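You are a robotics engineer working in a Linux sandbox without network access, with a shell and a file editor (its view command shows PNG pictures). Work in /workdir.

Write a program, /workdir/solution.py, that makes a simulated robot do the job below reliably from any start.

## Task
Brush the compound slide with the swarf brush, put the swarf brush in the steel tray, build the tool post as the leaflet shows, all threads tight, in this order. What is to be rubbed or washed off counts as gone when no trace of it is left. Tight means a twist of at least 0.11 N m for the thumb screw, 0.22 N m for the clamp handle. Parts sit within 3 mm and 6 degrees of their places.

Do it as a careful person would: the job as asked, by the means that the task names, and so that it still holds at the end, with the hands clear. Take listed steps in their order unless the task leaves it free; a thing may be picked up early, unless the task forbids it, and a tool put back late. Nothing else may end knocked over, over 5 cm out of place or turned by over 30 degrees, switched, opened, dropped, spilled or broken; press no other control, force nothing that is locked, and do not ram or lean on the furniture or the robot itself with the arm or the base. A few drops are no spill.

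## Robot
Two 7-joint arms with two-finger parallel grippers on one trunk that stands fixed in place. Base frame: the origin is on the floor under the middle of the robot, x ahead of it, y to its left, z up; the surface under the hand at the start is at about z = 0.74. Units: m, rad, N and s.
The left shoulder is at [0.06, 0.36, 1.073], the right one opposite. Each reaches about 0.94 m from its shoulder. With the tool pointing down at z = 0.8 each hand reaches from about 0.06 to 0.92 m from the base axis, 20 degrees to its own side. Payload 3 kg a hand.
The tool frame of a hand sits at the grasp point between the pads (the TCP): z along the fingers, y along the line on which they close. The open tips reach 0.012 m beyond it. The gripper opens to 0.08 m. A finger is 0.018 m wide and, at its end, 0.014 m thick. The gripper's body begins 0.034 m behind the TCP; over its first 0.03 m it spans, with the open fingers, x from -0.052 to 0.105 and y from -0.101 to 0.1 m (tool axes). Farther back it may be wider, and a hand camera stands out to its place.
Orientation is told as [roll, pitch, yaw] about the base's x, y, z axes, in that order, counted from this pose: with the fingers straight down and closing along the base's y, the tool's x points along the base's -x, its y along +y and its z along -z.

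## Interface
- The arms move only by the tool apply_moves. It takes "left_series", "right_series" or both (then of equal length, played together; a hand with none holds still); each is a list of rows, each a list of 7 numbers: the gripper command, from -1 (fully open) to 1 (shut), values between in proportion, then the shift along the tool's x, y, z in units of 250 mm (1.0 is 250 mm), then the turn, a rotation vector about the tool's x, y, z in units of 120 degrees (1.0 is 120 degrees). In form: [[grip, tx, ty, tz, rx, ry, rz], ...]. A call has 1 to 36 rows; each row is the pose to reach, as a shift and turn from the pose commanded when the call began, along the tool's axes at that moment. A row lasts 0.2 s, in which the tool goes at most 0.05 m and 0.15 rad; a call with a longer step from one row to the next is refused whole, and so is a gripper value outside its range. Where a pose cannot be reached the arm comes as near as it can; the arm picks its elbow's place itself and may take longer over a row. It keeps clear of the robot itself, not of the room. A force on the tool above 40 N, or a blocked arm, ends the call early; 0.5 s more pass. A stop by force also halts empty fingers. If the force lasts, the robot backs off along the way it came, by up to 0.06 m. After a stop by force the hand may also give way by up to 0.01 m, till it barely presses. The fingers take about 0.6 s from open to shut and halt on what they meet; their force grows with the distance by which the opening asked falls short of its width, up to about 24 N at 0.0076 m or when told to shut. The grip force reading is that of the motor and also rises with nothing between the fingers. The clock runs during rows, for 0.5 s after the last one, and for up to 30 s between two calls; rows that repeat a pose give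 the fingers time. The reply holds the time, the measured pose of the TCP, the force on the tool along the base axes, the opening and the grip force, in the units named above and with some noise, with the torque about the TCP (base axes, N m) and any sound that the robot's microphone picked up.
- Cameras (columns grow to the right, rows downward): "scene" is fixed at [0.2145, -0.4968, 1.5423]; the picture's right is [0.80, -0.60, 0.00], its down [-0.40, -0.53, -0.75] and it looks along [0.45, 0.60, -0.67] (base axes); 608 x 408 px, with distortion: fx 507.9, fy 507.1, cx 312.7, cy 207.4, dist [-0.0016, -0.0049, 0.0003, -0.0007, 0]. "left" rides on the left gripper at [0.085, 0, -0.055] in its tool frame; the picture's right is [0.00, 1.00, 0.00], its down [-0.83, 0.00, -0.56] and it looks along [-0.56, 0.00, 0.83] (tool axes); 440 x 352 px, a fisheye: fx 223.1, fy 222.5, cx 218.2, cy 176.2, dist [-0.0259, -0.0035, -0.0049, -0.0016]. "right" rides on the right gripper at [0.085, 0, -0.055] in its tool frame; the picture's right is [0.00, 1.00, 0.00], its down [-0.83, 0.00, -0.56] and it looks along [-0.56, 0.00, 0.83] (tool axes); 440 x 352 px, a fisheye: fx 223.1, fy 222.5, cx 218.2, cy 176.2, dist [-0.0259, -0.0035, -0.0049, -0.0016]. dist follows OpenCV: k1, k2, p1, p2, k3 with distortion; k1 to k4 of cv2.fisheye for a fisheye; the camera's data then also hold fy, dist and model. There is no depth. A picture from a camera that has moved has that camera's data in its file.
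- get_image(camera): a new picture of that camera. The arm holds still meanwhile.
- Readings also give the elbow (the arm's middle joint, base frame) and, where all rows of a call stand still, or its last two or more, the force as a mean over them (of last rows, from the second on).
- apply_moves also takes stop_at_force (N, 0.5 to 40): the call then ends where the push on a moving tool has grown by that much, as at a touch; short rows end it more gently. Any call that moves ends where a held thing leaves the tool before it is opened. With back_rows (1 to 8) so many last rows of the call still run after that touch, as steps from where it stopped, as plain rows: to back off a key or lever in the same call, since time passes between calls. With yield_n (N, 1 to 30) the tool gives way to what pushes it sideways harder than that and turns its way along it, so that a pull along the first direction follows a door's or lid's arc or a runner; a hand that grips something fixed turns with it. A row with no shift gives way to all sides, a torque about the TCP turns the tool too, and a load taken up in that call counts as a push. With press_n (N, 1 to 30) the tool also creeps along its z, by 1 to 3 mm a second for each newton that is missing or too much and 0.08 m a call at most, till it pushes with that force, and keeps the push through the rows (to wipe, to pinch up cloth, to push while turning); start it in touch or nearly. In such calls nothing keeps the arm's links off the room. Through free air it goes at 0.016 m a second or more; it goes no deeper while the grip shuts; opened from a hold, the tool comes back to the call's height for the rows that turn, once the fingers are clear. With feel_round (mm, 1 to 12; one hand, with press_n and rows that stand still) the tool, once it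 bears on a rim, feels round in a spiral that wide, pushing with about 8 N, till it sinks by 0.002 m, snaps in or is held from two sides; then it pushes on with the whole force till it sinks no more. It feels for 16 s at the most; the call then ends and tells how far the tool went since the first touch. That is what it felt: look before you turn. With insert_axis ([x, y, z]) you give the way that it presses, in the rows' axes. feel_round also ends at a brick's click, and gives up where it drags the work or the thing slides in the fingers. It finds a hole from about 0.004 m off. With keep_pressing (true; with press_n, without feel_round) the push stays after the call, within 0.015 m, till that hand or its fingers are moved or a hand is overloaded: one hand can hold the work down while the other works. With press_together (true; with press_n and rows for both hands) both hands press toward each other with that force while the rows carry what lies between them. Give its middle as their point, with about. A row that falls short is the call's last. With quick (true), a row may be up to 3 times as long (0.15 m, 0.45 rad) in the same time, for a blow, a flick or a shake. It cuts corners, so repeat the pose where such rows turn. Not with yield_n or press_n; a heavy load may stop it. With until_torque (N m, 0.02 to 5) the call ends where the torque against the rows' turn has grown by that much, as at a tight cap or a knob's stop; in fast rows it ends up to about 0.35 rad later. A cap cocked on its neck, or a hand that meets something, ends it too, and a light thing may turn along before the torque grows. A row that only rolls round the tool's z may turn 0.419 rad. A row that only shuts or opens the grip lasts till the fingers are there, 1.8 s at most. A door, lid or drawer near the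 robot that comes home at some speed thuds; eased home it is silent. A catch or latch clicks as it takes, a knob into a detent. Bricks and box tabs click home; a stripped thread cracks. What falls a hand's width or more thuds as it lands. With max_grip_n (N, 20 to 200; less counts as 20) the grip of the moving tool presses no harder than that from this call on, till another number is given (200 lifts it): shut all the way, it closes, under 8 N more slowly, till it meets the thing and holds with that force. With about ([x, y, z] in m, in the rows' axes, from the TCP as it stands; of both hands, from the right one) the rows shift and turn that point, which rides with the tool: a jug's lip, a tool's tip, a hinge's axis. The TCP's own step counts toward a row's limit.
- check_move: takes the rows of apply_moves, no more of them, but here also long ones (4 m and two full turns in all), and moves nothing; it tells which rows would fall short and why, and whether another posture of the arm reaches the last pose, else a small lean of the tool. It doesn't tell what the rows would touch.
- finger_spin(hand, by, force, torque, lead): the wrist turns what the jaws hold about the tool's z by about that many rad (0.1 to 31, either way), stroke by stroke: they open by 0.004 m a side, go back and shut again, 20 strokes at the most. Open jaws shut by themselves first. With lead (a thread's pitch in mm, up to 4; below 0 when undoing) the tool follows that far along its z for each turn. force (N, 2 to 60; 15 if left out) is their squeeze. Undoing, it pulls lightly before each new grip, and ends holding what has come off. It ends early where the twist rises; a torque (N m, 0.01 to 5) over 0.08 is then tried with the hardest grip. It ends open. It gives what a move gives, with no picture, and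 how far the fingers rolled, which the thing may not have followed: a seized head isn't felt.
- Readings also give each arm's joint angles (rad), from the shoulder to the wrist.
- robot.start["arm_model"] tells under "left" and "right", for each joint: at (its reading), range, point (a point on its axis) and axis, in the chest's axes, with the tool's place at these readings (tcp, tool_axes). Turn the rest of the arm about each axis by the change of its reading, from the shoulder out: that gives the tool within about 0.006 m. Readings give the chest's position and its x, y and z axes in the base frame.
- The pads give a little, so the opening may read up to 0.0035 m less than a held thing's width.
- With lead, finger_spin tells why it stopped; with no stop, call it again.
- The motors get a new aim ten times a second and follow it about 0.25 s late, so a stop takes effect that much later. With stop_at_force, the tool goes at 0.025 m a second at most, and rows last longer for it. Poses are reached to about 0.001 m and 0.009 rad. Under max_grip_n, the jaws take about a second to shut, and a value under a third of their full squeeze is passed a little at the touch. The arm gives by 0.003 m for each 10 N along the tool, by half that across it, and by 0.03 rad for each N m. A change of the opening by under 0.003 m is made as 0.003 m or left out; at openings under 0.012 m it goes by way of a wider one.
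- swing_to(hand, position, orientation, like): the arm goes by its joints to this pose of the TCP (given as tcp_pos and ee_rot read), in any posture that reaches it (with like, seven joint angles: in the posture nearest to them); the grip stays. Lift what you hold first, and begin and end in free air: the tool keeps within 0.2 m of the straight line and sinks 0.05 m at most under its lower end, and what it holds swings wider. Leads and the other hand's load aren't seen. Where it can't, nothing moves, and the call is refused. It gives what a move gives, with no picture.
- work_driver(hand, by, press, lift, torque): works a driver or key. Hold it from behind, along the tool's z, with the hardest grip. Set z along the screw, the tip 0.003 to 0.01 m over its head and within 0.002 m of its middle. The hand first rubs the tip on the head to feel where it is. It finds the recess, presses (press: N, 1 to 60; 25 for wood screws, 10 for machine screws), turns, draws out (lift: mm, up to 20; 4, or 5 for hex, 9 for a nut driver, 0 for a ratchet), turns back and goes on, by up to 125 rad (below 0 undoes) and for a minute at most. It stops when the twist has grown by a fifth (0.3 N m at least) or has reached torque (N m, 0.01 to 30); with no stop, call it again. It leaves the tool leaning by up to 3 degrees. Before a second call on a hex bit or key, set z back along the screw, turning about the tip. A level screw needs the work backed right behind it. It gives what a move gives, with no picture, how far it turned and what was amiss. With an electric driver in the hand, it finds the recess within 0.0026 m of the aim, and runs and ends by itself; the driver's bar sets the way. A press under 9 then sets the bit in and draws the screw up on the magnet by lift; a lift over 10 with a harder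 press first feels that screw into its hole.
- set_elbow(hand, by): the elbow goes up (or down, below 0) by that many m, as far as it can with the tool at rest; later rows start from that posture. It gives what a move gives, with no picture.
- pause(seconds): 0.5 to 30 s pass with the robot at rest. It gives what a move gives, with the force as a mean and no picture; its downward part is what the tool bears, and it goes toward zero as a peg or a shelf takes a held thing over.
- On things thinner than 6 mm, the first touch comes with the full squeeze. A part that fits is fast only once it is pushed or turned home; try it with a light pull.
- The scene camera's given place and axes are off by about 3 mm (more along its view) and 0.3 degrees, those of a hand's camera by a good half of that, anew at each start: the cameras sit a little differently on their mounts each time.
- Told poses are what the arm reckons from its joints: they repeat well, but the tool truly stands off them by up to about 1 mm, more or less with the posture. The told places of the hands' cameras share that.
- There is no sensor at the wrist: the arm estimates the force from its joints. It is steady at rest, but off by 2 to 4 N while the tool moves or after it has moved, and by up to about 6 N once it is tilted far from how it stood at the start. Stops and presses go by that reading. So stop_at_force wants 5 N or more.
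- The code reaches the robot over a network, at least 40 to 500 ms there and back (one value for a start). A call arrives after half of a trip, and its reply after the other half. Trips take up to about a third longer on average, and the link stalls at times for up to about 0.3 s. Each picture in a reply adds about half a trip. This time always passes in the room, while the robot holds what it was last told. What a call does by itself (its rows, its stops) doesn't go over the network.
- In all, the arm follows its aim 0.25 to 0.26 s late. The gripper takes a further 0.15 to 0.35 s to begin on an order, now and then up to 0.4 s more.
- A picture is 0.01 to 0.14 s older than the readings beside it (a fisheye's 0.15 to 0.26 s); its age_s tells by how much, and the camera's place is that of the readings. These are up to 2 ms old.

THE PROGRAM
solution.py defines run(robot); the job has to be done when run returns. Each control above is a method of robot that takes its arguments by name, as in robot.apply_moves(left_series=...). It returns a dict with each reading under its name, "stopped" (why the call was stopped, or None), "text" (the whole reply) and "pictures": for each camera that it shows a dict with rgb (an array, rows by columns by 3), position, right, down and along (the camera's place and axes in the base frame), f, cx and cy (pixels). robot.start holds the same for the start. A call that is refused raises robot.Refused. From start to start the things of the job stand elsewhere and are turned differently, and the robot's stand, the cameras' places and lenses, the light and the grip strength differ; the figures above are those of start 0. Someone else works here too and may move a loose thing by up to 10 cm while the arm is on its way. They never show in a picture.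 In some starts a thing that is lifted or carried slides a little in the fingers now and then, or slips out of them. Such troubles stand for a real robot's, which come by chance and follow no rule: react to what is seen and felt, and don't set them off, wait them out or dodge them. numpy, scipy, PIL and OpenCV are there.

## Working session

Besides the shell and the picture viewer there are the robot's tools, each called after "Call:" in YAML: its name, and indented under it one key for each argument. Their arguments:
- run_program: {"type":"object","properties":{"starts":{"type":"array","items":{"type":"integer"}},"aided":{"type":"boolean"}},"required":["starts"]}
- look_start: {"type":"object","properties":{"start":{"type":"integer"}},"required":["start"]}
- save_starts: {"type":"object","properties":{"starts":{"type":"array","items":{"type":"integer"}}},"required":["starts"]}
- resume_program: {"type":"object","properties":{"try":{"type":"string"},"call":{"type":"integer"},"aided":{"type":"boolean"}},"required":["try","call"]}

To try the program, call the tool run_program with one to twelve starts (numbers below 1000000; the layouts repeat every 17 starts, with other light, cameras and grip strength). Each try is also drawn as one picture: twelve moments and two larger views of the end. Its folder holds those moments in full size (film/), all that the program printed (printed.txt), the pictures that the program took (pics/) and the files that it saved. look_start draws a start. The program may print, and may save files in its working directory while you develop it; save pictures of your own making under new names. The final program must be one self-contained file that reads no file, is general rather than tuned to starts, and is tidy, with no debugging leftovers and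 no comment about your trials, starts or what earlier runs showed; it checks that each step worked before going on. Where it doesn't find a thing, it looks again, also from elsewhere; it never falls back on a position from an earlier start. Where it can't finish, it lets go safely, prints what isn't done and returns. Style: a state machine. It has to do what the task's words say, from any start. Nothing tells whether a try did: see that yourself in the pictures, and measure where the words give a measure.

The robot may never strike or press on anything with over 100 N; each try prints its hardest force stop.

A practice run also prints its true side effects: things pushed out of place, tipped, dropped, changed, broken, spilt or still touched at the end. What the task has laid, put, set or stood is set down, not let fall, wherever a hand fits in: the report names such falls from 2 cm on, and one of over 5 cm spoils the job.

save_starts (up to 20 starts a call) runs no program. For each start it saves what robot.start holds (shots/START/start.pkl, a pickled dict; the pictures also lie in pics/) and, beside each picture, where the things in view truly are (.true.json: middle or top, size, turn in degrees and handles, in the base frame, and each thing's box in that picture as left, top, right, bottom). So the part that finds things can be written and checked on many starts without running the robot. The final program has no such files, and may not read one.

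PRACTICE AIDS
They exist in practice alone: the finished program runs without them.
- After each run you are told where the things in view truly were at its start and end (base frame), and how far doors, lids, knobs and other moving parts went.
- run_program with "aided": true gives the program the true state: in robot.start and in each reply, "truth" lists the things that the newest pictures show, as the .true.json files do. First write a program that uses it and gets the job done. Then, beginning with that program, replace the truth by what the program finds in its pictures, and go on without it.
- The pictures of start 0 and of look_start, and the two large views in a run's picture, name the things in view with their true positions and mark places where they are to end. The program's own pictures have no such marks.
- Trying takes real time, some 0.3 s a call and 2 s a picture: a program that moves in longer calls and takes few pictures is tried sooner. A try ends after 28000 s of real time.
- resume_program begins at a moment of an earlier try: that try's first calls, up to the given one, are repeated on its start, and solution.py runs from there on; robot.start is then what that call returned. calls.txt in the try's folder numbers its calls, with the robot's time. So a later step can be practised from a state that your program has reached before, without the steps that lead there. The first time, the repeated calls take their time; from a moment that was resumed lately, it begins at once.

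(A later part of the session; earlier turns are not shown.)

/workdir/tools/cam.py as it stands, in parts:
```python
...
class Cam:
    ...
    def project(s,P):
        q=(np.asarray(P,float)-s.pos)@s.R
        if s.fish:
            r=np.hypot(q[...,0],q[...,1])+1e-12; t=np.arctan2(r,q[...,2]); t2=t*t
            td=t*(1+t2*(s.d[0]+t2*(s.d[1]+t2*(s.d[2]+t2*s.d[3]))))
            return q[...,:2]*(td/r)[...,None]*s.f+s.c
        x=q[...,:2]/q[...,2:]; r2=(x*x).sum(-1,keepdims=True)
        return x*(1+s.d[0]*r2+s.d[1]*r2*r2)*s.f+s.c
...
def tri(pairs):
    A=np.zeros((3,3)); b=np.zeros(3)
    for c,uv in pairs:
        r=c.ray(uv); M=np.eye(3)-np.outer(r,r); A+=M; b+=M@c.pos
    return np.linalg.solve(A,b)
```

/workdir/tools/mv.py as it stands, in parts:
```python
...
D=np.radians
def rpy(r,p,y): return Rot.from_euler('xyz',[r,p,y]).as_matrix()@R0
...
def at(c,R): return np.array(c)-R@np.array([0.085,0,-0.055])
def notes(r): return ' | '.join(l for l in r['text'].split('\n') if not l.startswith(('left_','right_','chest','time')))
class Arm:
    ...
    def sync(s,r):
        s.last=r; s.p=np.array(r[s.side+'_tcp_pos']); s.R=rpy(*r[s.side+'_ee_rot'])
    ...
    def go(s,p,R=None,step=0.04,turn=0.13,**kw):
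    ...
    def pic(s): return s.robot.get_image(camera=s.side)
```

View /workdir/view/a.png

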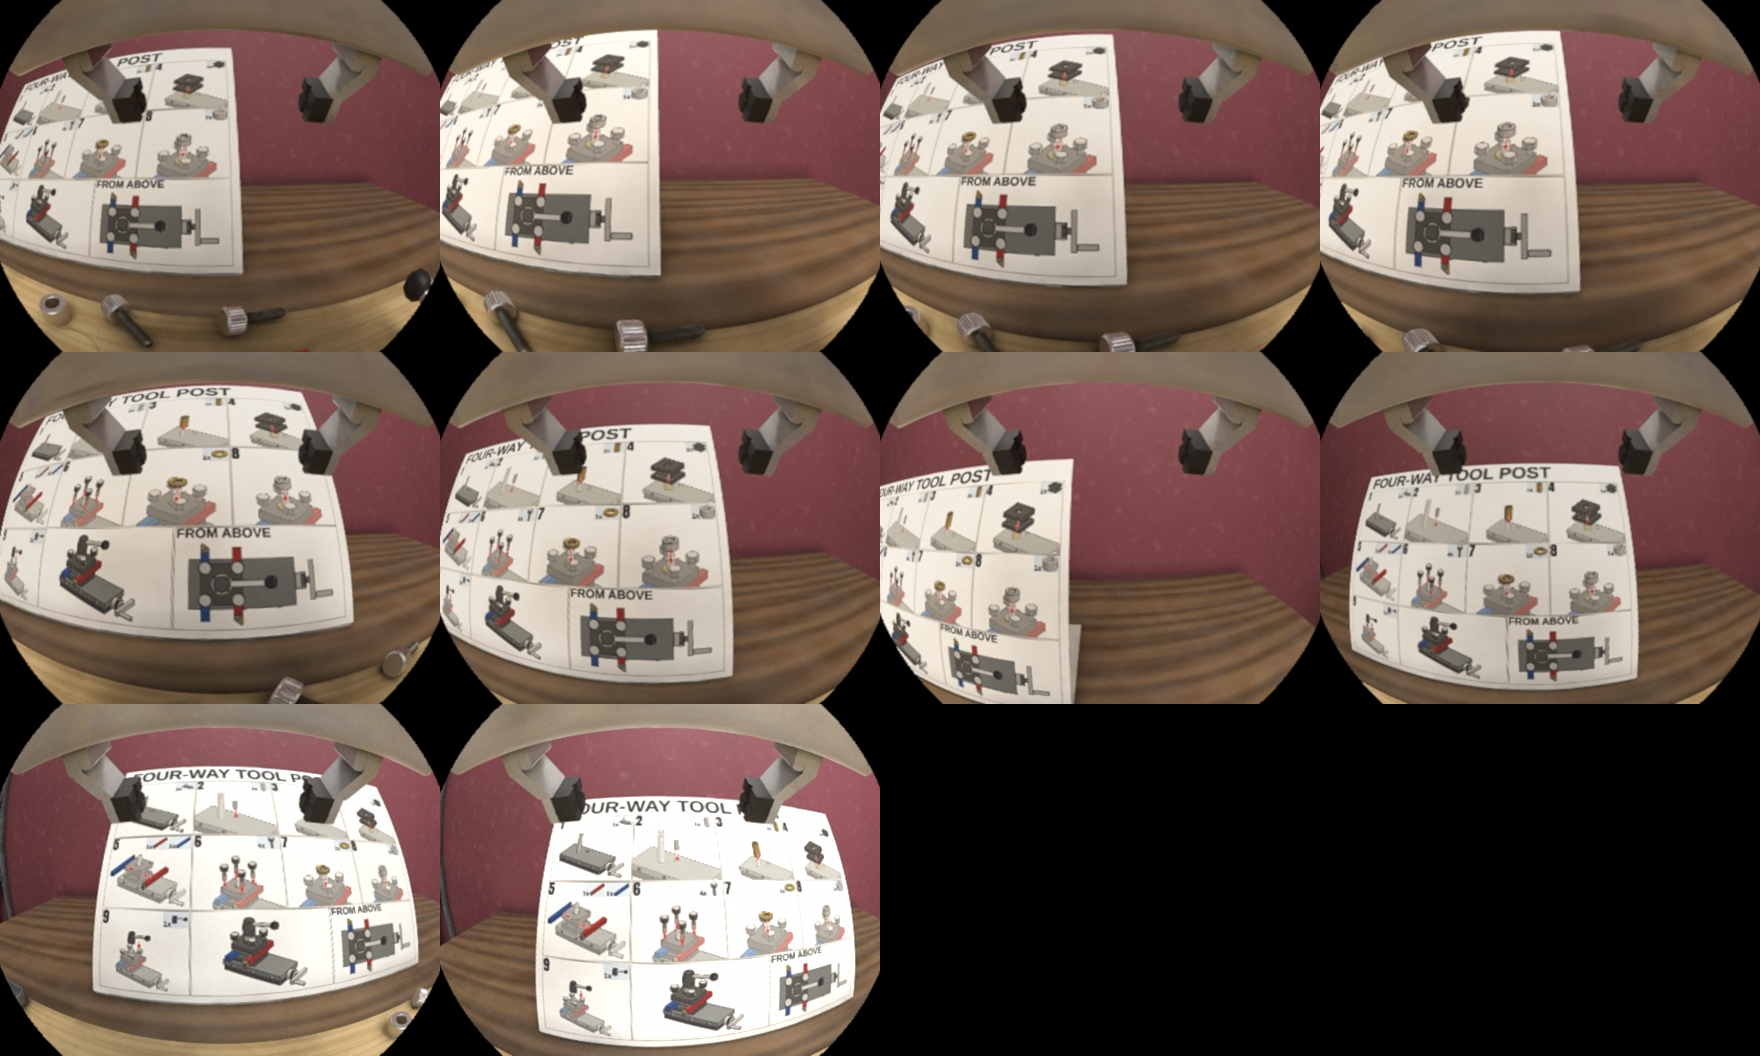

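```bash
cd /workdir; cat >> tools/cam.py <<'E'
import json,glob
def load(f):
    p=json.load(open(f.replace('.png','.json'))); p['rgb']=cv2.imread(f)[:,:,::-1].copy(); return Cam(p)
def ortho(c,origin,u,v,w,h,res,interp=cv2.INTER_CUBIC):
    a,b=np.meshgrid((np.arange(w)-w/2+.5)*res,(np.arange(h)-h/2+.5)*res)
    P=np.asarray(origin)+a[...,None]*np.asarray(u)+b[...,None]*np.asarray(v)
    uv=c.project(P).astype(np.float32)
    return cv2.remap(c.rgb,uv[...,0],uv[...,1],interp)
def grid(ims,n):
    ims=list(ims); h=max(i.shape[0] for i in ims); w=max(i.shape[1] for i in ims)
    ims=[np.pad(i,((0,h-i.shape[0]),(0,w-i.shape[1]),(0,0))) for i in ims]
    while len(ims)%n: ims.append(ims[0]*0)
    return np.vstack([np.hstack(ims[i:i+n]) for i in range(0,len(ims),n)])
def save(im,name='a'): cv2.imwrite(f'/workdir/view/{name}.png',np.ascontiguousarray(im[:,:,::-1]))
E
python3 -c "
import sys; sys.path.insert(0,'tools')
from cam import *
from scipy.optimize import minimize
fs=sorted(glob.glob('runs/004_start3/pics/*_right.png'))[1:]
cs=[load(f) for f in fs]
def fr(x):
    yaw,t,d=x; u=np.array([np.sin(yaw),-np.cos(yaw),0]); h=np.array([np.cos(yaw),np.sin(yaw),0]); up=h*np.cos(t)+np.array([0,0,np.sin(t)]); n=np.cross(u,up)
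    return np.array([0.99,-0.14,0.79])+n*d,u,-up
def cost(x):
    o,u,v=fr(x); I=[cv2.GaussianBlur(ortho(c,o,u,v,150,80,0.001).astype(float).mean(2),(0,0),1.5) for c in cs[:6]]
    I=np.array([(i-i.mean())/i.std() for i in I]); return I.var(0).mean()
best=min(((cost([0.02,1.05,d]),d) for d in np.arange(-0.03,0.03,0.003)))
r=minimize(cost,[0.02,1.05,best[1]],method='Nelder-Mead',options=dict(initial_simplex=np.array([0.02,1.05,best[1]])+np.array([[0,0,0],[0.02,0,0],[0,0.03,0],[0,0,0.002]])))
print(r.x,r.fun); o,u,v=fr(r.x); print(o)
I=[ortho(c,o,u,v,1500,900,0.0001).astype(np.float32) for c in cs[1:6]]
m=np.mean(I,0); m=m+1.5*(m-cv2.GaussianBlur(m,(0,0),7)); save(np.clip(m*1.1,0,255).astype(np.uint8))
"
```

```text
[0.01261284 1.05327041 0.00881556] 0.018699946087445476
[ 0.98233948 -0.14009663  0.79436134]
```

View /workdir/view/a.png

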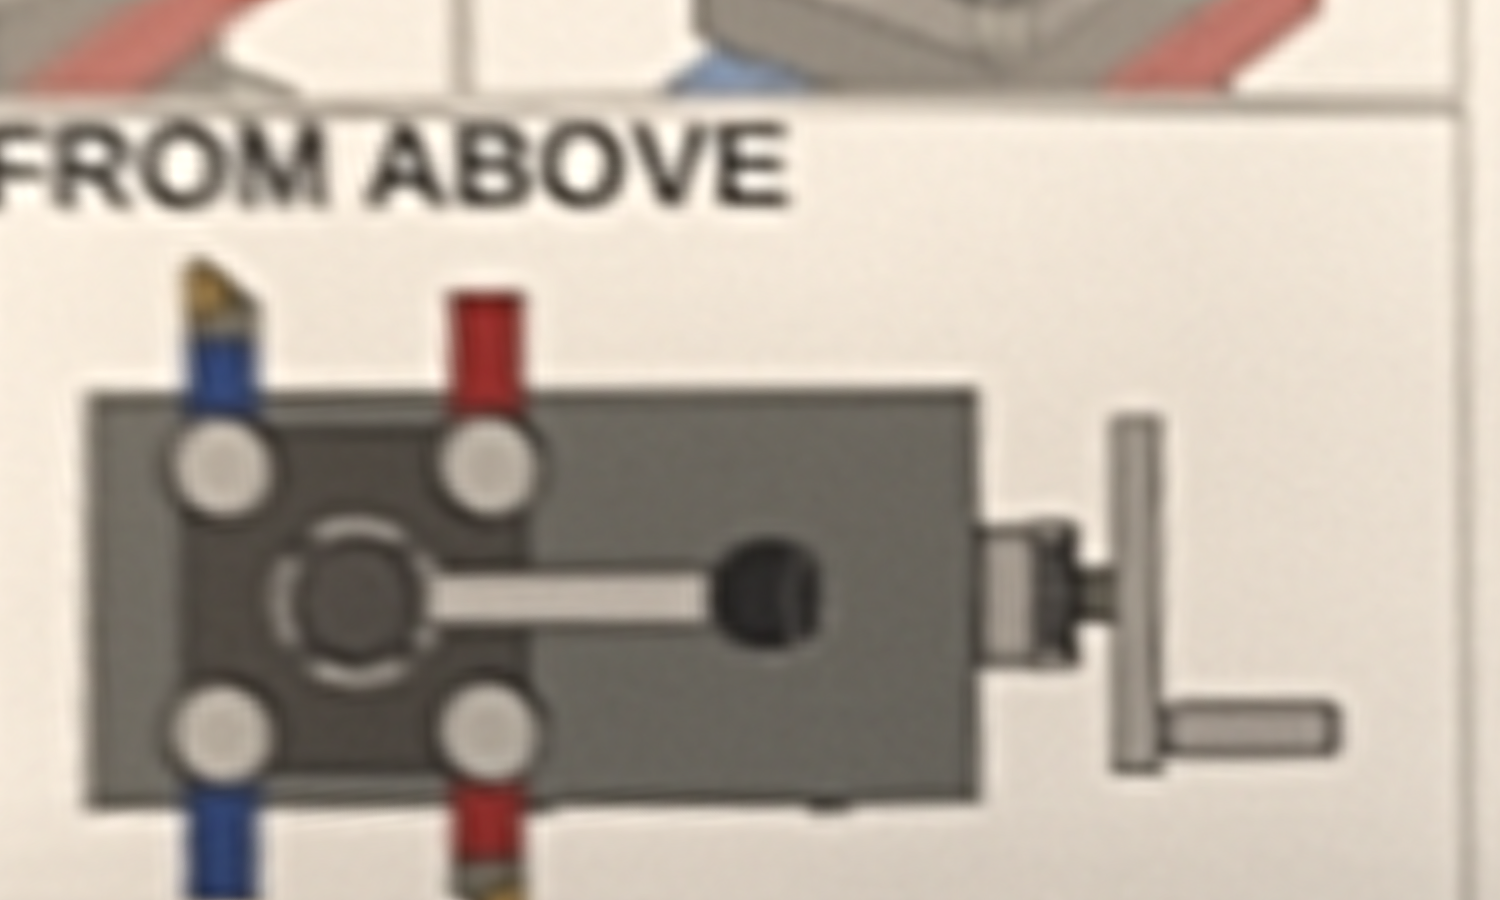

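```bash
cd /workdir; cat > solution.py <<'E'
import sys,os,time
sys.path.insert(0,'/workdir/tools')
from mv import *
def look(A,P,yaw,pitch,d=0.11,zmin=0.80):
    R=rpy(0,D(pitch),D(yaw)); ax=R@np.array([-0.44,0,0.9])
    p=at(np.array(P)-ax*d,R); p[2]=max(p[2],zmin)
    A.go([A.p[0],A.p[1],max(A.p[2],0.9)]); A.go([p[0],p[1],max(p[2],0.9)],R); A.go(p,R); A.pic()
def run(robot):
    L=Arm(robot,'left'); A=Arm(robot,'right')
    A.go([0.5,-0.4,1.1])
    look(L,[0.77,0.12,0.81],0,0,0.12,0.875)
    look(L,[0.77,0.12,0.81],-70,-20,0.14,0.875)
    look(L,[0.76,0.12,0.82],0,-35,0.16,0.87)
    look(L,[0.853,0.29,0.78],0,-15,0.12,0.82)
    look(L,[0.853,0.29,0.78],0,-45,0.14,0.82)
    look(L,[0.783,0.347,0.77],-80,0,0.12,0.82)
    look(L,[0.66,0.25,0.77],0,0,0.14,0.80)
    look(L,[0.66,0.22,0.77],0,-35,0.14,0.80)
    look(L,[0.66,0.05,0.77],0,0,0.10,0.79)
    look(L,[0.65,-0.06,0.77],0,0,0.10,0.795)
    look(L,[0.63,-0.16,0.76],0,-10,0.10,0.795)
    look(L,[0.745,0.437,0.76],-90,0,0.2,0.82)
    L.go([0.6,0.3,1.0],rpy(0,0,0)); 
    look(A,[0.79,-0.16,0.78],0,-15,0.12,0.835)
    look(A,[0.79,-0.16,0.78],70,-35,0.13,0.835)
    look(A,[0.771,-0.24,0.78],0,0,0.10,0.82)
    look(A,[0.66,-0.2,0.76],0,0,0.10,0.79)
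    look(A,[0.77,0.02,0.78],50,-35,0.14,0.85)
    A.go([0.6,-0.1,0.9],rpy(0,0,0))
    L.go([0.6,0.2,0.9],rpy(D(-70),0,0)@Rot.from_euler('z',-np.pi/2).as_matrix()); L.pic()
E
```

```text
(no output)
```

Call:
run_program:
  starts: [0]

```text
start 0: the program ran to its end; ended at 101 s after 73 calls; force stops 0; side effects: none; picture: runs/005_start0/film.png
truly, at the start (base frame, m): swarf brush middle [0.66, 0.3, 0.768], turned -90.0 degrees; compound slide middle [0.77, 0.074, 0.803], turned -90.0 degrees; post tray top [0.745, 0.437, 0.759], turned -90.0 degrees; index pin middle [0.626, -0.073, 0.765], turned -56.0 degrees; centre sleeve middle [0.771, -0.24, 0.776], turned 130.0 degrees; tool turret middle [0.853, 0.29, 0.776], turned -174.0 degrees; blue turning tool middle [0.783, 0.347, 0.768], turned -90.0 degrees; red turning tool middle [0.782, -0.085, 0.768], turned 90.0 degrees; thrust washer middle [0.66, -0.143, 0.764], turned -90.0 degrees; spacing collar middle [0.66, -0.232, 0.762], turned -120.0 degrees; thumb screw middle [0.871, -0.027, 0.762], turned -71.0 degrees; thumb screw middle [0.599, -0.172, 0.756], turned 123.0 degrees; thumb screw middle [0.628, 0.019, 0.762], turned 149.0 degrees; thumb screw middle [0.749, 0.269, 0.762], turned 117.0 degrees; clamp handle middle [0.8, -0.16, 0.781], turned 0.0 degrees; green brush bristles middle [0.66, 0.199, 0.769], turned to 0.6 degrees (shut 0.0, open 50.0)
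truly, at the end (base frame, m): swarf brush middle [0.66, 0.3, 0.768], turned -90.0 degrees; compound slide middle [0.77, 0.074, 0.803], turned -90.0 degrees; post tray top [0.745, 0.437, 0.759], turned -90.0 degrees; index pin middle [0.626, -0.073, 0.765], turned -56.0 degrees; centre sleeve middle [0.771, -0.24, 0.776], turned 130.0 degrees; tool turret middle [0.853, 0.29, 0.776], turned -174.0 degrees; blue turning tool middle [0.783, 0.347, 0.768], turned -90.0 degrees; red turning tool middle [0.782, -0.085, 0.768], turned 90.0 degrees; thrust washer middle [0.66, -0.143, 0.764], turned -90.0 degrees; spacing collar middle [0.66, -0.232, 0.762], turned -120.0 degrees; thumb screw middle [0.871, -0.027, 0.762], turned -71.0 degrees; thumb screw middle [0.599, -0.172, 0.756], turned 123.0 degrees; thumb screw middle [0.628, 0.019, 0.762], turned 149.0 degrees; thumb screw middle [0.749, 0.269, 0.762], turned 117.0 degrees; clamp handle middle [0.8, -0.16, 0.781], turned 0.0 degrees; green brush bristles middle [0.66, 0.199, 0.769], turned to 0.6 degrees (shut 0.0, open 50.0)
truly, parts that move: green brush bristles turns from 0 (shut) to 50 (open) degrees: 0.6 at the start, 0.6 to 0.6 on the way, 0.6 at the end
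```

```bash
cd /workdir; cat runs/005_start0/printed.txt; python3 -c "
import sys; sys.path.insert(0,'tools')
from cam import *
fs=sorted(glob.glob('runs/005_start0/pics/*.png'))[3:]
print([f[-13:] for f in fs])
ims=[cv2.resize(cv2.imread(n)[::-1,::-1,::-1][30:330,30:410],None,fx=1.7,fy=1.7,interpolation=cv2.INTER_CUBIC) for n in fs]
save(grid(ims[:9],3)); save(grid(ims[9:],3),'b')"
```

```text
['/006_left.png', '/011_left.png', '/016_left.png', '/021_left.png', '/025_left.png', '/030_left.png', '/035_left.png', '/040_left.png', '/045_left.png', '/050_left.png', '/054_left.png', '/059_left.png', '066_right.png', '071_right.png', '076_right.png', '081_right.png', '086_right.png', '/090_left.png']
```

View /workdir/view/a.png

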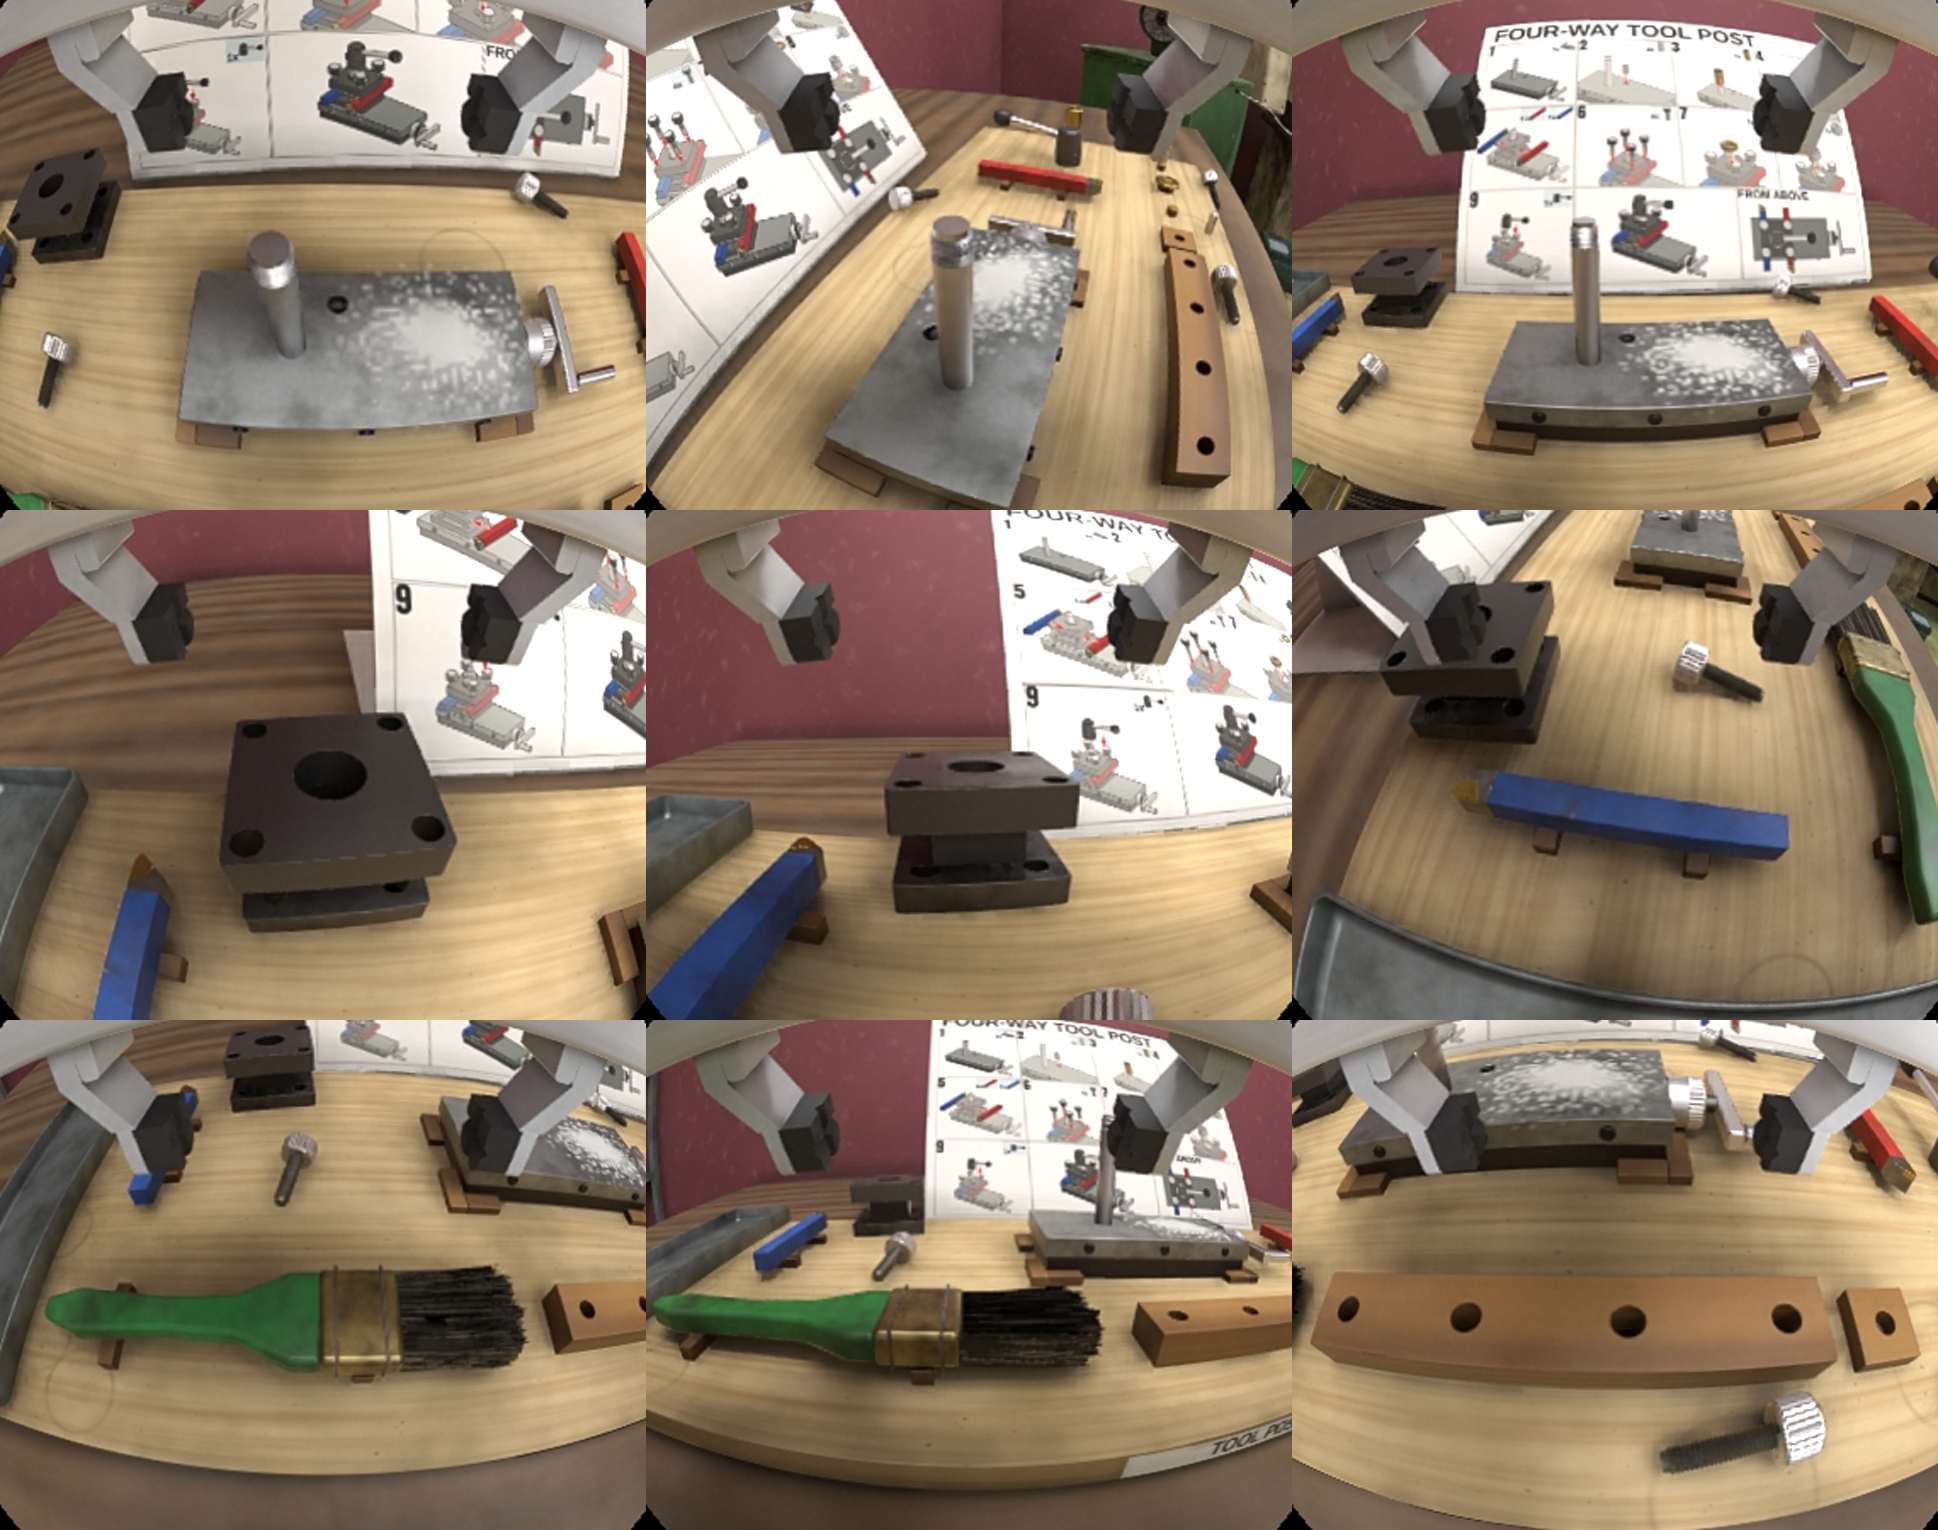

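View /workdir/view/b.png

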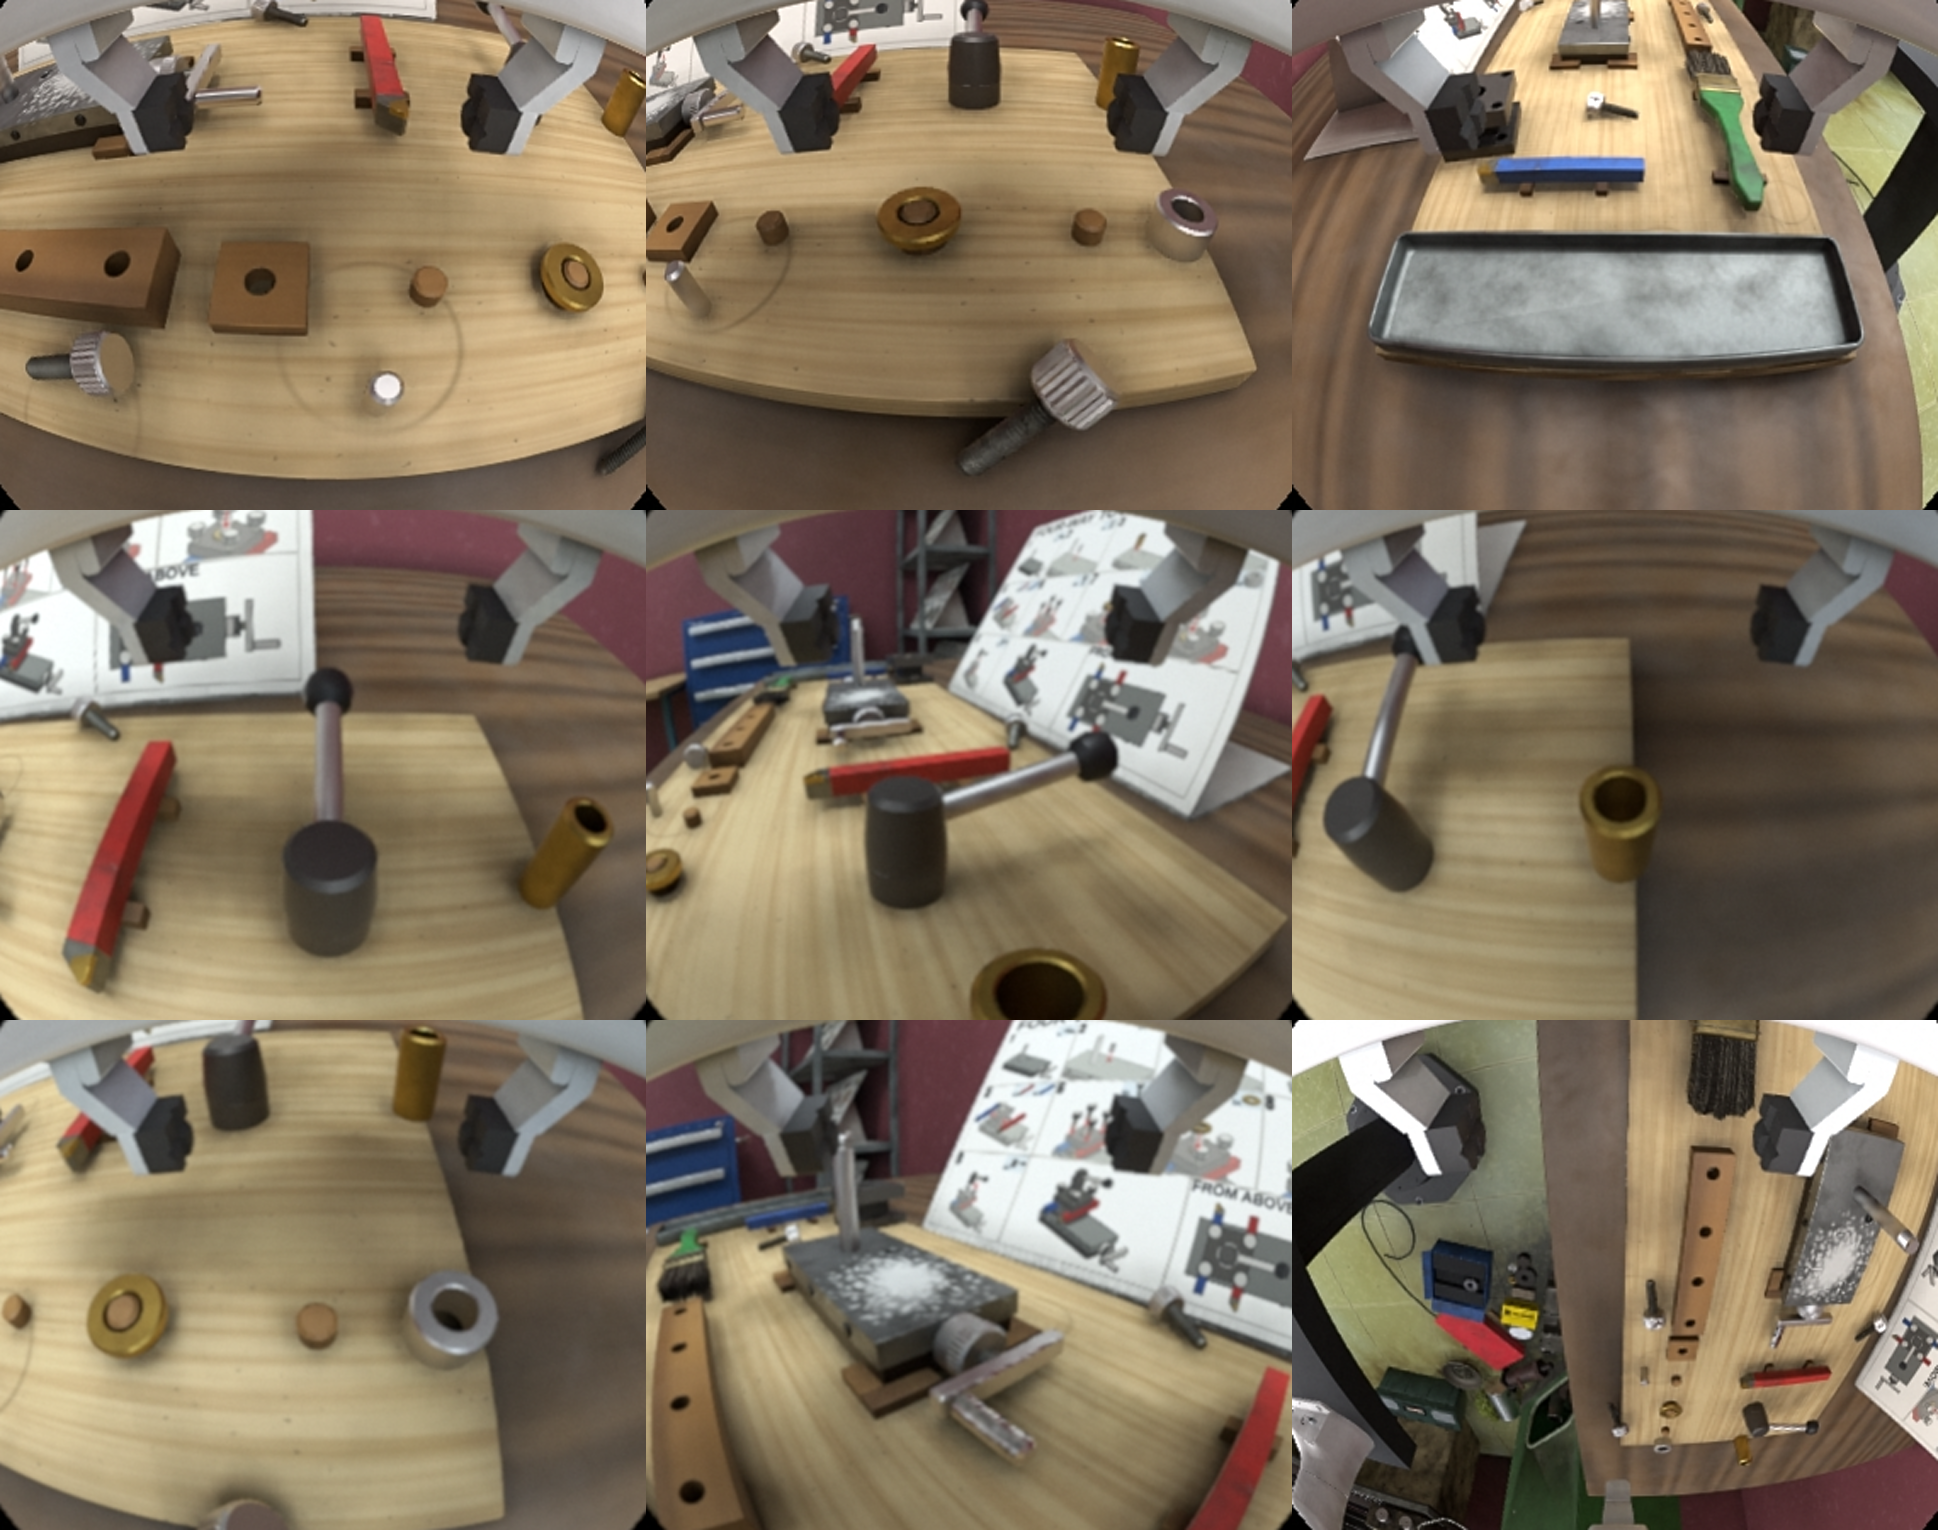

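```bash
cd /workdir; cat > tools/meas.py <<'E'
import sys; sys.path.insert(0,'/workdir/tools')
from cam import *
fs=sorted(glob.glob('/workdir/runs/005_start0/pics/*.png'))[3:]
C=[load(f) for f in fs]
def px(sheet,X,Y):
    i=sheet*9+int(Y//510)*3+int(X//646); x=(X%646+.5)/1.7-.5+30; y=(Y%510+.5)/1.7-.5+30
    return C[i],np.array([439-x,351-y])
def T(name,*a):
    p=[px(*b) for b in a]; P=tri(p); print(name,np.round(P*1000,1),np.round([np.linalg.norm(c.project(P)-uv) for c,uv in p],1)); return P
if __name__=='__main__':
    T('slide corner near left',(0,181,418),(0,826,436),(0,1484,404))
    T('slide corner near right',(0,538,412),(0,1081,247),(0,1811,396))
    T('slide corner far left',(0,200,271),(0,1516,322))
    T('pin hole',(0,338,303),(0,930,333),(0,1627,338))
    T('stud top',(0,270,247),(0,952,224),(0,1583,219))
    T('turret hole nl',(0,247,843),(0,904,782))
    T('turret hole nr',(0,428,829),(0,1056,779))
    T('turret hole fl',(0,253,730),(0,914,755))
    T('turret top corner nl',(0,220,865),(0,885,793))
    T('turret plate low nl',(0,226,892),(0,888,835))
    T('turret bottom plate top nl',(0,243,909),(0,893,884))
    T('turret bottom plate low nl',(0,247,931),(0,896,912))
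    T('turret index nl',(0,279,893),(0,925,871))
    T('turret index nr',(0,396,886),(0,1037,866))
    T('rack1',(0,1348,1307),(0,1205,445),(0,587,1308),(0,1179,1315))
    T('rack2',(0,1466,1317),(0,1203,367),(0,1250,1310))
    T('rack3',(0,1627,1321),(0,1197,307),(1,24,260))
    T('rack4',(0,1787,1318),(0,1191,262),(1,117,263))
    T('pinblock',(0,1886,1322),(1,260,281),(1,677,227))
    T('peg1',(1,429,279),(1,771,221))
    T('peg washer',(1,576,273),(1,918,210))
    T('peg2 (L,R)',(1,1089,219),(1,317,1318))
    T('ball',(1,329,692),(1,1093,755))
    T('hub top',(1,330,853),(1,904,790),(1,1352,806))
    T('lever root',(1,329,822),(1,944,800))
    T('sleeve top',(1,591,816),(1,1620,797),(1,421,1029))
    T('brush end',(0,47,1306),(0,655,1302))
    T('ferrule start near top',(0,321,1358),(0,875,1340))
    T('ferrule end near top',(0,399,1356),(0,959,1340))
    T('bristle end',(0,524,1316),(0,1102,1326))
E
python3 tools/meas.py
```

```text
slide corner near left [755.1 183.2 784.7] [31.8 76.9 24.1]
slide corner near right [732.3  29.7 779.2] [2.  1.6 1.6]
slide corner far left [804.3 180.4 777.8] [0.3 0.2]
pin hole [790.2 115.2 776.4] [1.5 1.  0.9]
stud top [769.4 134.7 850.5] [1.3 0.9 0.7]
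turret hole nl [825.7 310.1 796.2] [1.2 1. ]
turret hole nr [830.  264.8 796. ] [0.2 0.1]
turret hole fl [871.5 314.4 795.7] [0.1 0.1]
turret top corner nl [820.  315.5 794.6] [0.6 0.5]
turret plate low nl [819.4 315.9 782. ] [1.9 1.8]
turret bottom plate top nl [823.9 316.1 762.6] [0.2 0.2]
turret bottom plate low nl [819.7 315.4 754.3] [0.9 0.9]
turret index nl [829.  305.5 765.1] [0.9 0.9]
turret index nr [830.9 268.7 765.7] [0.4 0.4]
rack1 [658.  136.  770.2] [2.2 2.9 1.6 2.1]
rack2 [657.9  92.3 769.3] [1.5 1.1 1.2]
rack3 [658.4  48.8 770.2] [1.8 0.8 1.3]
rack4 [657.7   4.2 770.6] [1.4 1.2 2. ]
pinblock [657.9 -41.  761.9] [0.9 1.9 1.6]
peg1 [658.8 -90.6 761.9] [1.4 1.2]
peg washer [ 657.3 -143.7  766.3] [0.8 0.9]
peg2 (L,R) [ 660.5 -198.5  759.4] [0.4 0.5]
ball [ 837.7 -162.7  793.9] [0.8 0.8]
hub top [ 767.  -162.   790.5] [2.2 3.3 1.5]
lever root [ 780.6 -162.1  785.6] [1.1 1. ]
sleeve top [ 768.6 -240.7  796.8] [0.8 2.1 1. ]
brush end [659.  378.5 770.6] [0.1 0.1]
ferrule start near top [642.6 252.5 769.7] [0.2 0.2]
ferrule end near top [642.9 224.5 770.1] [0.7 0.7]
bristle end [658.3 168.6 765.9] [0.9 1. ]
```

```bash
cd /workdir; cat >> tools/mv.py <<'E'
    def hold(s,g,n=1,**kw):
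        s.grip=g; r=s.robot.apply_moves(**{s.side+'_series':[[float(g),0,0,0,0,0,0]]*n},**kw); s.last=r
        if r['stopped'] or 'press_n' in kw: s.sync(r)
        return r
    def open_to(s,w): return s.hold(1-2*w/0.08,2)
    def st(s,r=None):
        r=r or s.last; k=s.side
        return f"t={r['time']} p={r[k+'_tcp_pos']} rot={r[k+'_ee_rot']} F={r[k+'_force']} T={r[k+'_wrist_torque']} open={r[k+'_opening']} ff={r[k+'_finger_force']} {notes(r)}"
def tru(r,name): return [(t['centre'],t.get('yaw'),t.get('tilt'),t.get('now')) for t in r.get('truth',{}).get('things',[]) if name in t['name'] and 'centre' in t] if isinstance(r.get('truth'),dict) else [(t['centre'],t.get('yaw'),t.get('tilt'),t.get('now')) for t in r.get('truth',[]) if name in t['name'] and 'centre' in t]
E
cat > solution.py <<'E'
import sys,os,time
sys.path.insert(0,'/workdir/tools')
from mv import *
def run(robot):
    L=Arm(robot,'left'); A=Arm(robot,'right')
    A.go([0.66,-0.42,0.9]); A.open_to(0.03)
    for ax,angs,x in (('y',(0,-20,-30,-40,-55),0.78),('y',(20,35,45,55,70),0.60),('x',(15,25,35),0.68)):
        for a in angs:
            R=rpy(0,D(a),0) if ax=='y' else rpy(D(a),0,0)
            A.go([x,-0.42,0.84],R); A.go([x,-0.42,0.81 if abs(a)>30 else 0.78],R)
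            r=A.go([x,-0.42,0.735],R,step=0.004,stop_at_force=6); print(ax,a,A.st())
            A.go(A.p+[0,0,0.06])
E
```

```text
(no output)
```

Call:
run_program:
  starts: [0]
  aided: true

```text
start 0: the program ran to its end; ended at 92 s after 54 calls; force stops 0; side effects: none; picture: runs/006_start0/film.png
truly, at the start (base frame, m): swarf brush middle [0.66, 0.3, 0.768], turned -90.0 degrees; compound slide middle [0.77, 0.074, 0.803], turned -90.0 degrees; post tray top [0.745, 0.437, 0.759], turned -90.0 degrees; index pin middle [0.626, -0.073, 0.765], turned -56.0 degrees; centre sleeve middle [0.771, -0.24, 0.776], turned 130.0 degrees; tool turret middle [0.853, 0.29, 0.776], turned -174.0 degrees; blue turning tool middle [0.783, 0.347, 0.768], turned -90.0 degrees; red turning tool middle [0.782, -0.085, 0.768], turned 90.0 degrees; thrust washer middle [0.66, -0.143, 0.764], turned -90.0 degrees; spacing collar middle [0.66, -0.232, 0.762], turned -120.0 degrees; thumb screw middle [0.871, -0.027, 0.762], turned -71.0 degrees; thumb screw middle [0.599, -0.172, 0.756], turned 123.0 degrees; thumb screw middle [0.628, 0.019, 0.762], turned 149.0 degrees; thumb screw middle [0.749, 0.269, 0.762], turned 117.0 degrees; clamp handle middle [0.8, -0.16, 0.781], turned 0.0 degrees; green brush bristles middle [0.66, 0.199, 0.769], turned to 0.6 degrees (shut 0.0, open 50.0)
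truly, at the end (base frame, m): swarf brush middle [0.66, 0.3, 0.768], turned -90.0 degrees; compound slide middle [0.77, 0.074, 0.803], turned -90.0 degrees; post tray top [0.745, 0.437, 0.759], turned -90.0 degrees; index pin middle [0.626, -0.073, 0.765], turned -56.0 degrees; centre sleeve middle [0.771, -0.24, 0.776], turned 130.0 degrees; tool turret middle [0.853, 0.29, 0.776], turned -174.0 degrees; blue turning tool middle [0.783, 0.347, 0.768], turned -90.0 degrees; red turning tool middle [0.782, -0.085, 0.768], turned 90.0 degrees; thrust washer middle [0.66, -0.143, 0.764], turned -90.0 degrees; spacing collar middle [0.66, -0.232, 0.762], turned -120.0 degrees; thumb screw middle [0.871, -0.027, 0.762], turned -71.0 degrees; thumb screw middle [0.599, -0.172, 0.756], turned 123.0 degrees; thumb screw middle [0.628, 0.019, 0.762], turned 149.0 degrees; thumb screw middle [0.749, 0.269, 0.762], turned 117.0 degrees; clamp handle middle [0.8, -0.16, 0.781], turned 0.0 degrees; green brush bristles middle [0.66, 0.199, 0.769], turned to 0.6 degrees (shut 0.0, open 50.0)
truly, parts that move: green brush bristles turns from 0 (shut) to 50 (open) degrees: 0.6 at the start, 0.6 to 0.6 on the way, 0.6 at the end
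5 m and 0.0 rad) | right joints allow a turn about the tool's z of: [2.269, -3.665] | stopped in row 12 (right hand): the force on the tool changed by as much as was asked; the commanded pose now lies on the row's line, as far along as the tool got
y 70 t=71.3 p=[0.5989, -0.42, 0.7727] rot=[0.002, 1.213, -0.002] F=[-3.9, 1.3, 6.1] T=[-0.14, -0.47, -0.06] open=0.0297 ff=0.1 right hand out of reach, approached as far as the arm can: row 11 (row 11: the arm is stretched; short by 0.005 m and 0.0 rad) | right joints allow a turn about the tool's z of: [2.269, -3.665] | stopped in row 12 (right hand): the force on the tool changed by as much as was asked; the commanded pose now lies on the row's line, as far along as the tool got
STOP right joints allow a turn about the tool's z of: [2.793, -4.014] | stopped in row 7 (right hand): the force on the tool changed by as much as was asked; the commanded pose now lies on the row's line, as far along as the tool got
x 15 t=78.7 p=[0.679, -0.4202, 0.7595] rot=[0.264, 0.007, 0.0] F=[-1.6, 0.2, -0.5] T=[0.2, -0.19, -0.08] open=0.0297 ff=0.1 right joints allow a turn about the tool's z of: [2.793, -4.014] | stopped in row 7 (right hand): the force on the tool changed by as much as was asked; the commanded pose now lies on the row's line, as far along as the tool got
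STOP right joints allow a turn about the tool's z of: [2.967, -3.84] | stopped in row 6 (right hand): the force on the tool changed by as much as was asked; the commanded pose now lies on the row's line, as far along as the tool got
x 25 t=84.3 p=[0.6792, -0.4198, 0.7634] rot=[0.436, -0.002, 0.002] F=[0.4, 0.2, 0.9] T=[0.12, -0.09, -0.1] open=0.0297 ff=0.1 right joints allow a turn about the tool's z of: [2.967, -3.84] | stopped in row 6 (right hand): the force on the tool changed by as much as was asked; the commanded pose now lies on the row's line, as far along as the tool got
STOP right joints allow a turn about the tool's z of: [2.967, -3.84] | stopped in row 13 (right hand): the force on the tool changed by as much as was asked; the commanded pose now lies on the row's line, as far along as the tool got
x 35 t=91.0 p=[0.6803, -0.4202, 0.7666] rot=[0.609, -0.002, 0.002] F=[0.6, 0.4, -0.7] T=[0.35, -0.03, -0.09] open=0.0297 ff=0.1 right joints allow a turn about the tool's z of: [2.967, -3.84] | stopped in row 13 (right hand): the force on the tool changed by as much as was asked; the commanded pose now lies on the row's line, as far along as the tool got
```

```bash
cd /workdir; grep -v STOP runs/006_start0/printed.txt | sed 's/right joints allow[^|]*//; s/; the commanded pose.*//' | cut -c1-260
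```

```text
y 0 t=10.4 p=[0.7804, -0.4197, 0.7522] rot=[0.0, 0.0, 0.0] F=[-1.1, 2.2, 0.3] T=[-0.23, -0.12, 0.01] open=0.0297 ff=0.2 | stopped in row 10 (right hand): the force on the tool changed by as much as was asked
y -20 t=16.7 p=[0.7798, -0.4199, 0.7543] rot=[0.0, -0.346, -0.002] F=[0.9, 1.1, 0.2] T=[0.01, 0.15, 0.07] open=0.0297 ff=0.0 | stopped in row 9 (right hand): the force on the tool changed by as much as was asked
y -30 t=22.6 p=[0.78, -0.4202, 0.7549] rot=[0.002, -0.523, 0.0] F=[-0.2, -0.6, 0.0] T=[0.17, -0.05, -0.02] open=0.0297 ff=0.1 | stopped in row 9 (right hand): the force on the tool changed by as much as was asked
y -40 t=29.5 p=[0.7801, -0.42, 0.7635] rot=[0.002, -0.696, -0.001] F=[-0.1, 1.2, -1.5] T=[-0.05, -0.14, -0.08] open=0.0297 ff=0.1 | stopped in row 14 (right hand): the force on the tool changed by as much as was asked
SHORT right hand out of reach, approached as far as the arm can: row 1 (row 1: joint 6 at its end (1 is at the shoulder); short by 0.025 m and 0.0 rad) | 
SHORT right hand out of reach, approached as far as the arm can: row 2 (row 2: joint 6 at its end (1 is at the shoulder); short by 0.003 m and 0.0 rad) | 
y -55 t=34.1 p=[0.7804, -0.4202, 0.8286] rot=[-0.002, -0.932, 0.007] F=[0.3, 2.2, -0.2] T=[0.03, 0.05, -0.22] open=0.0297 ff=0.1 right hand out of reach, approached as far as the arm can: row 2 (row 2: joint 6 at its end (1 is at the shoulder); short by 0.003 
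y 20 t=42.1 p=[0.6009, -0.4194, 0.7545] rot=[0.003, 0.346, -0.002] F=[0.5, 1.5, 1.6] T=[-0.15, 0.02, 0.06] open=0.0297 ff=0.1 | stopped in row 9 (right hand): the force on the tool changed by as much as was asked
y 35 t=49.8 p=[0.5994, -0.4201, 0.7549] rot=[0.002, 0.613, -0.002] F=[-0.7, -0.4, 0.4] T=[0.04, -0.03, -0.01] open=0.0297 ff=0.1 | stopped in row 16 (right hand): the force on the tool changed by as much as was asked
y 45 t=57.2 p=[0.6009, -0.4199, 0.7548] rot=[-0.002, 0.785, 0.002] F=[-0.6, 0.0, 1.8] T=[0.0, -0.01, 0.02] open=0.0299 ff=0.1 | stopped in row 16 (right hand): the force on the tool changed by as much as was asked
y 55 t=64.5 p=[0.6001, -0.4198, 0.7564] rot=[-0.007, 0.958, -0.002] F=[-1.3, -0.9, 0.7] T=[-0.05, -0.01, 0.03] open=0.0297 ff=0.0 | stopped in row 15 (right hand): the force on the tool changed by as much as was asked
y 70 t=71.3 p=[0.5989, -0.42, 0.7727] rot=[0.002, 1.213, -0.002] F=[-3.9, 1.3, 6.1] T=[-0.14, -0.47, -0.06] open=0.0297 ff=0.1 right hand out of reach, approached as far as the arm can: row 11 (row 11: the arm is stretched; short by 0.005 m and 0.0 rad) | | st
x 15 t=78.7 p=[0.679, -0.4202, 0.7595] rot=[0.264, 0.007, 0.0] F=[-1.6, 0.2, -0.5] T=[0.2, -0.19, -0.08] open=0.0297 ff=0.1 | stopped in row 7 (right hand): the force on the tool changed by as much as was asked
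x 25 t=84.3 p=[0.6792, -0.4198, 0.7634] rot=[0.436, -0.002, 0.002] F=[0.4, 0.2, 0.9] T=[0.12, -0.09, -0.1] open=0.0297 ff=0.1 | stopped in row 6 (right hand): the force on the tool changed by as much as was asked
x 35 t=91.0 p=[0.6803, -0.4202, 0.7666] rot=[0.609, -0.002, 0.002] F=[0.6, 0.4, -0.7] T=[0.35, -0.03, -0.09] open=0.0297 ff=0.1 | stopped in row 13 (right hand): the force on the tool changed by as much as was asked
```

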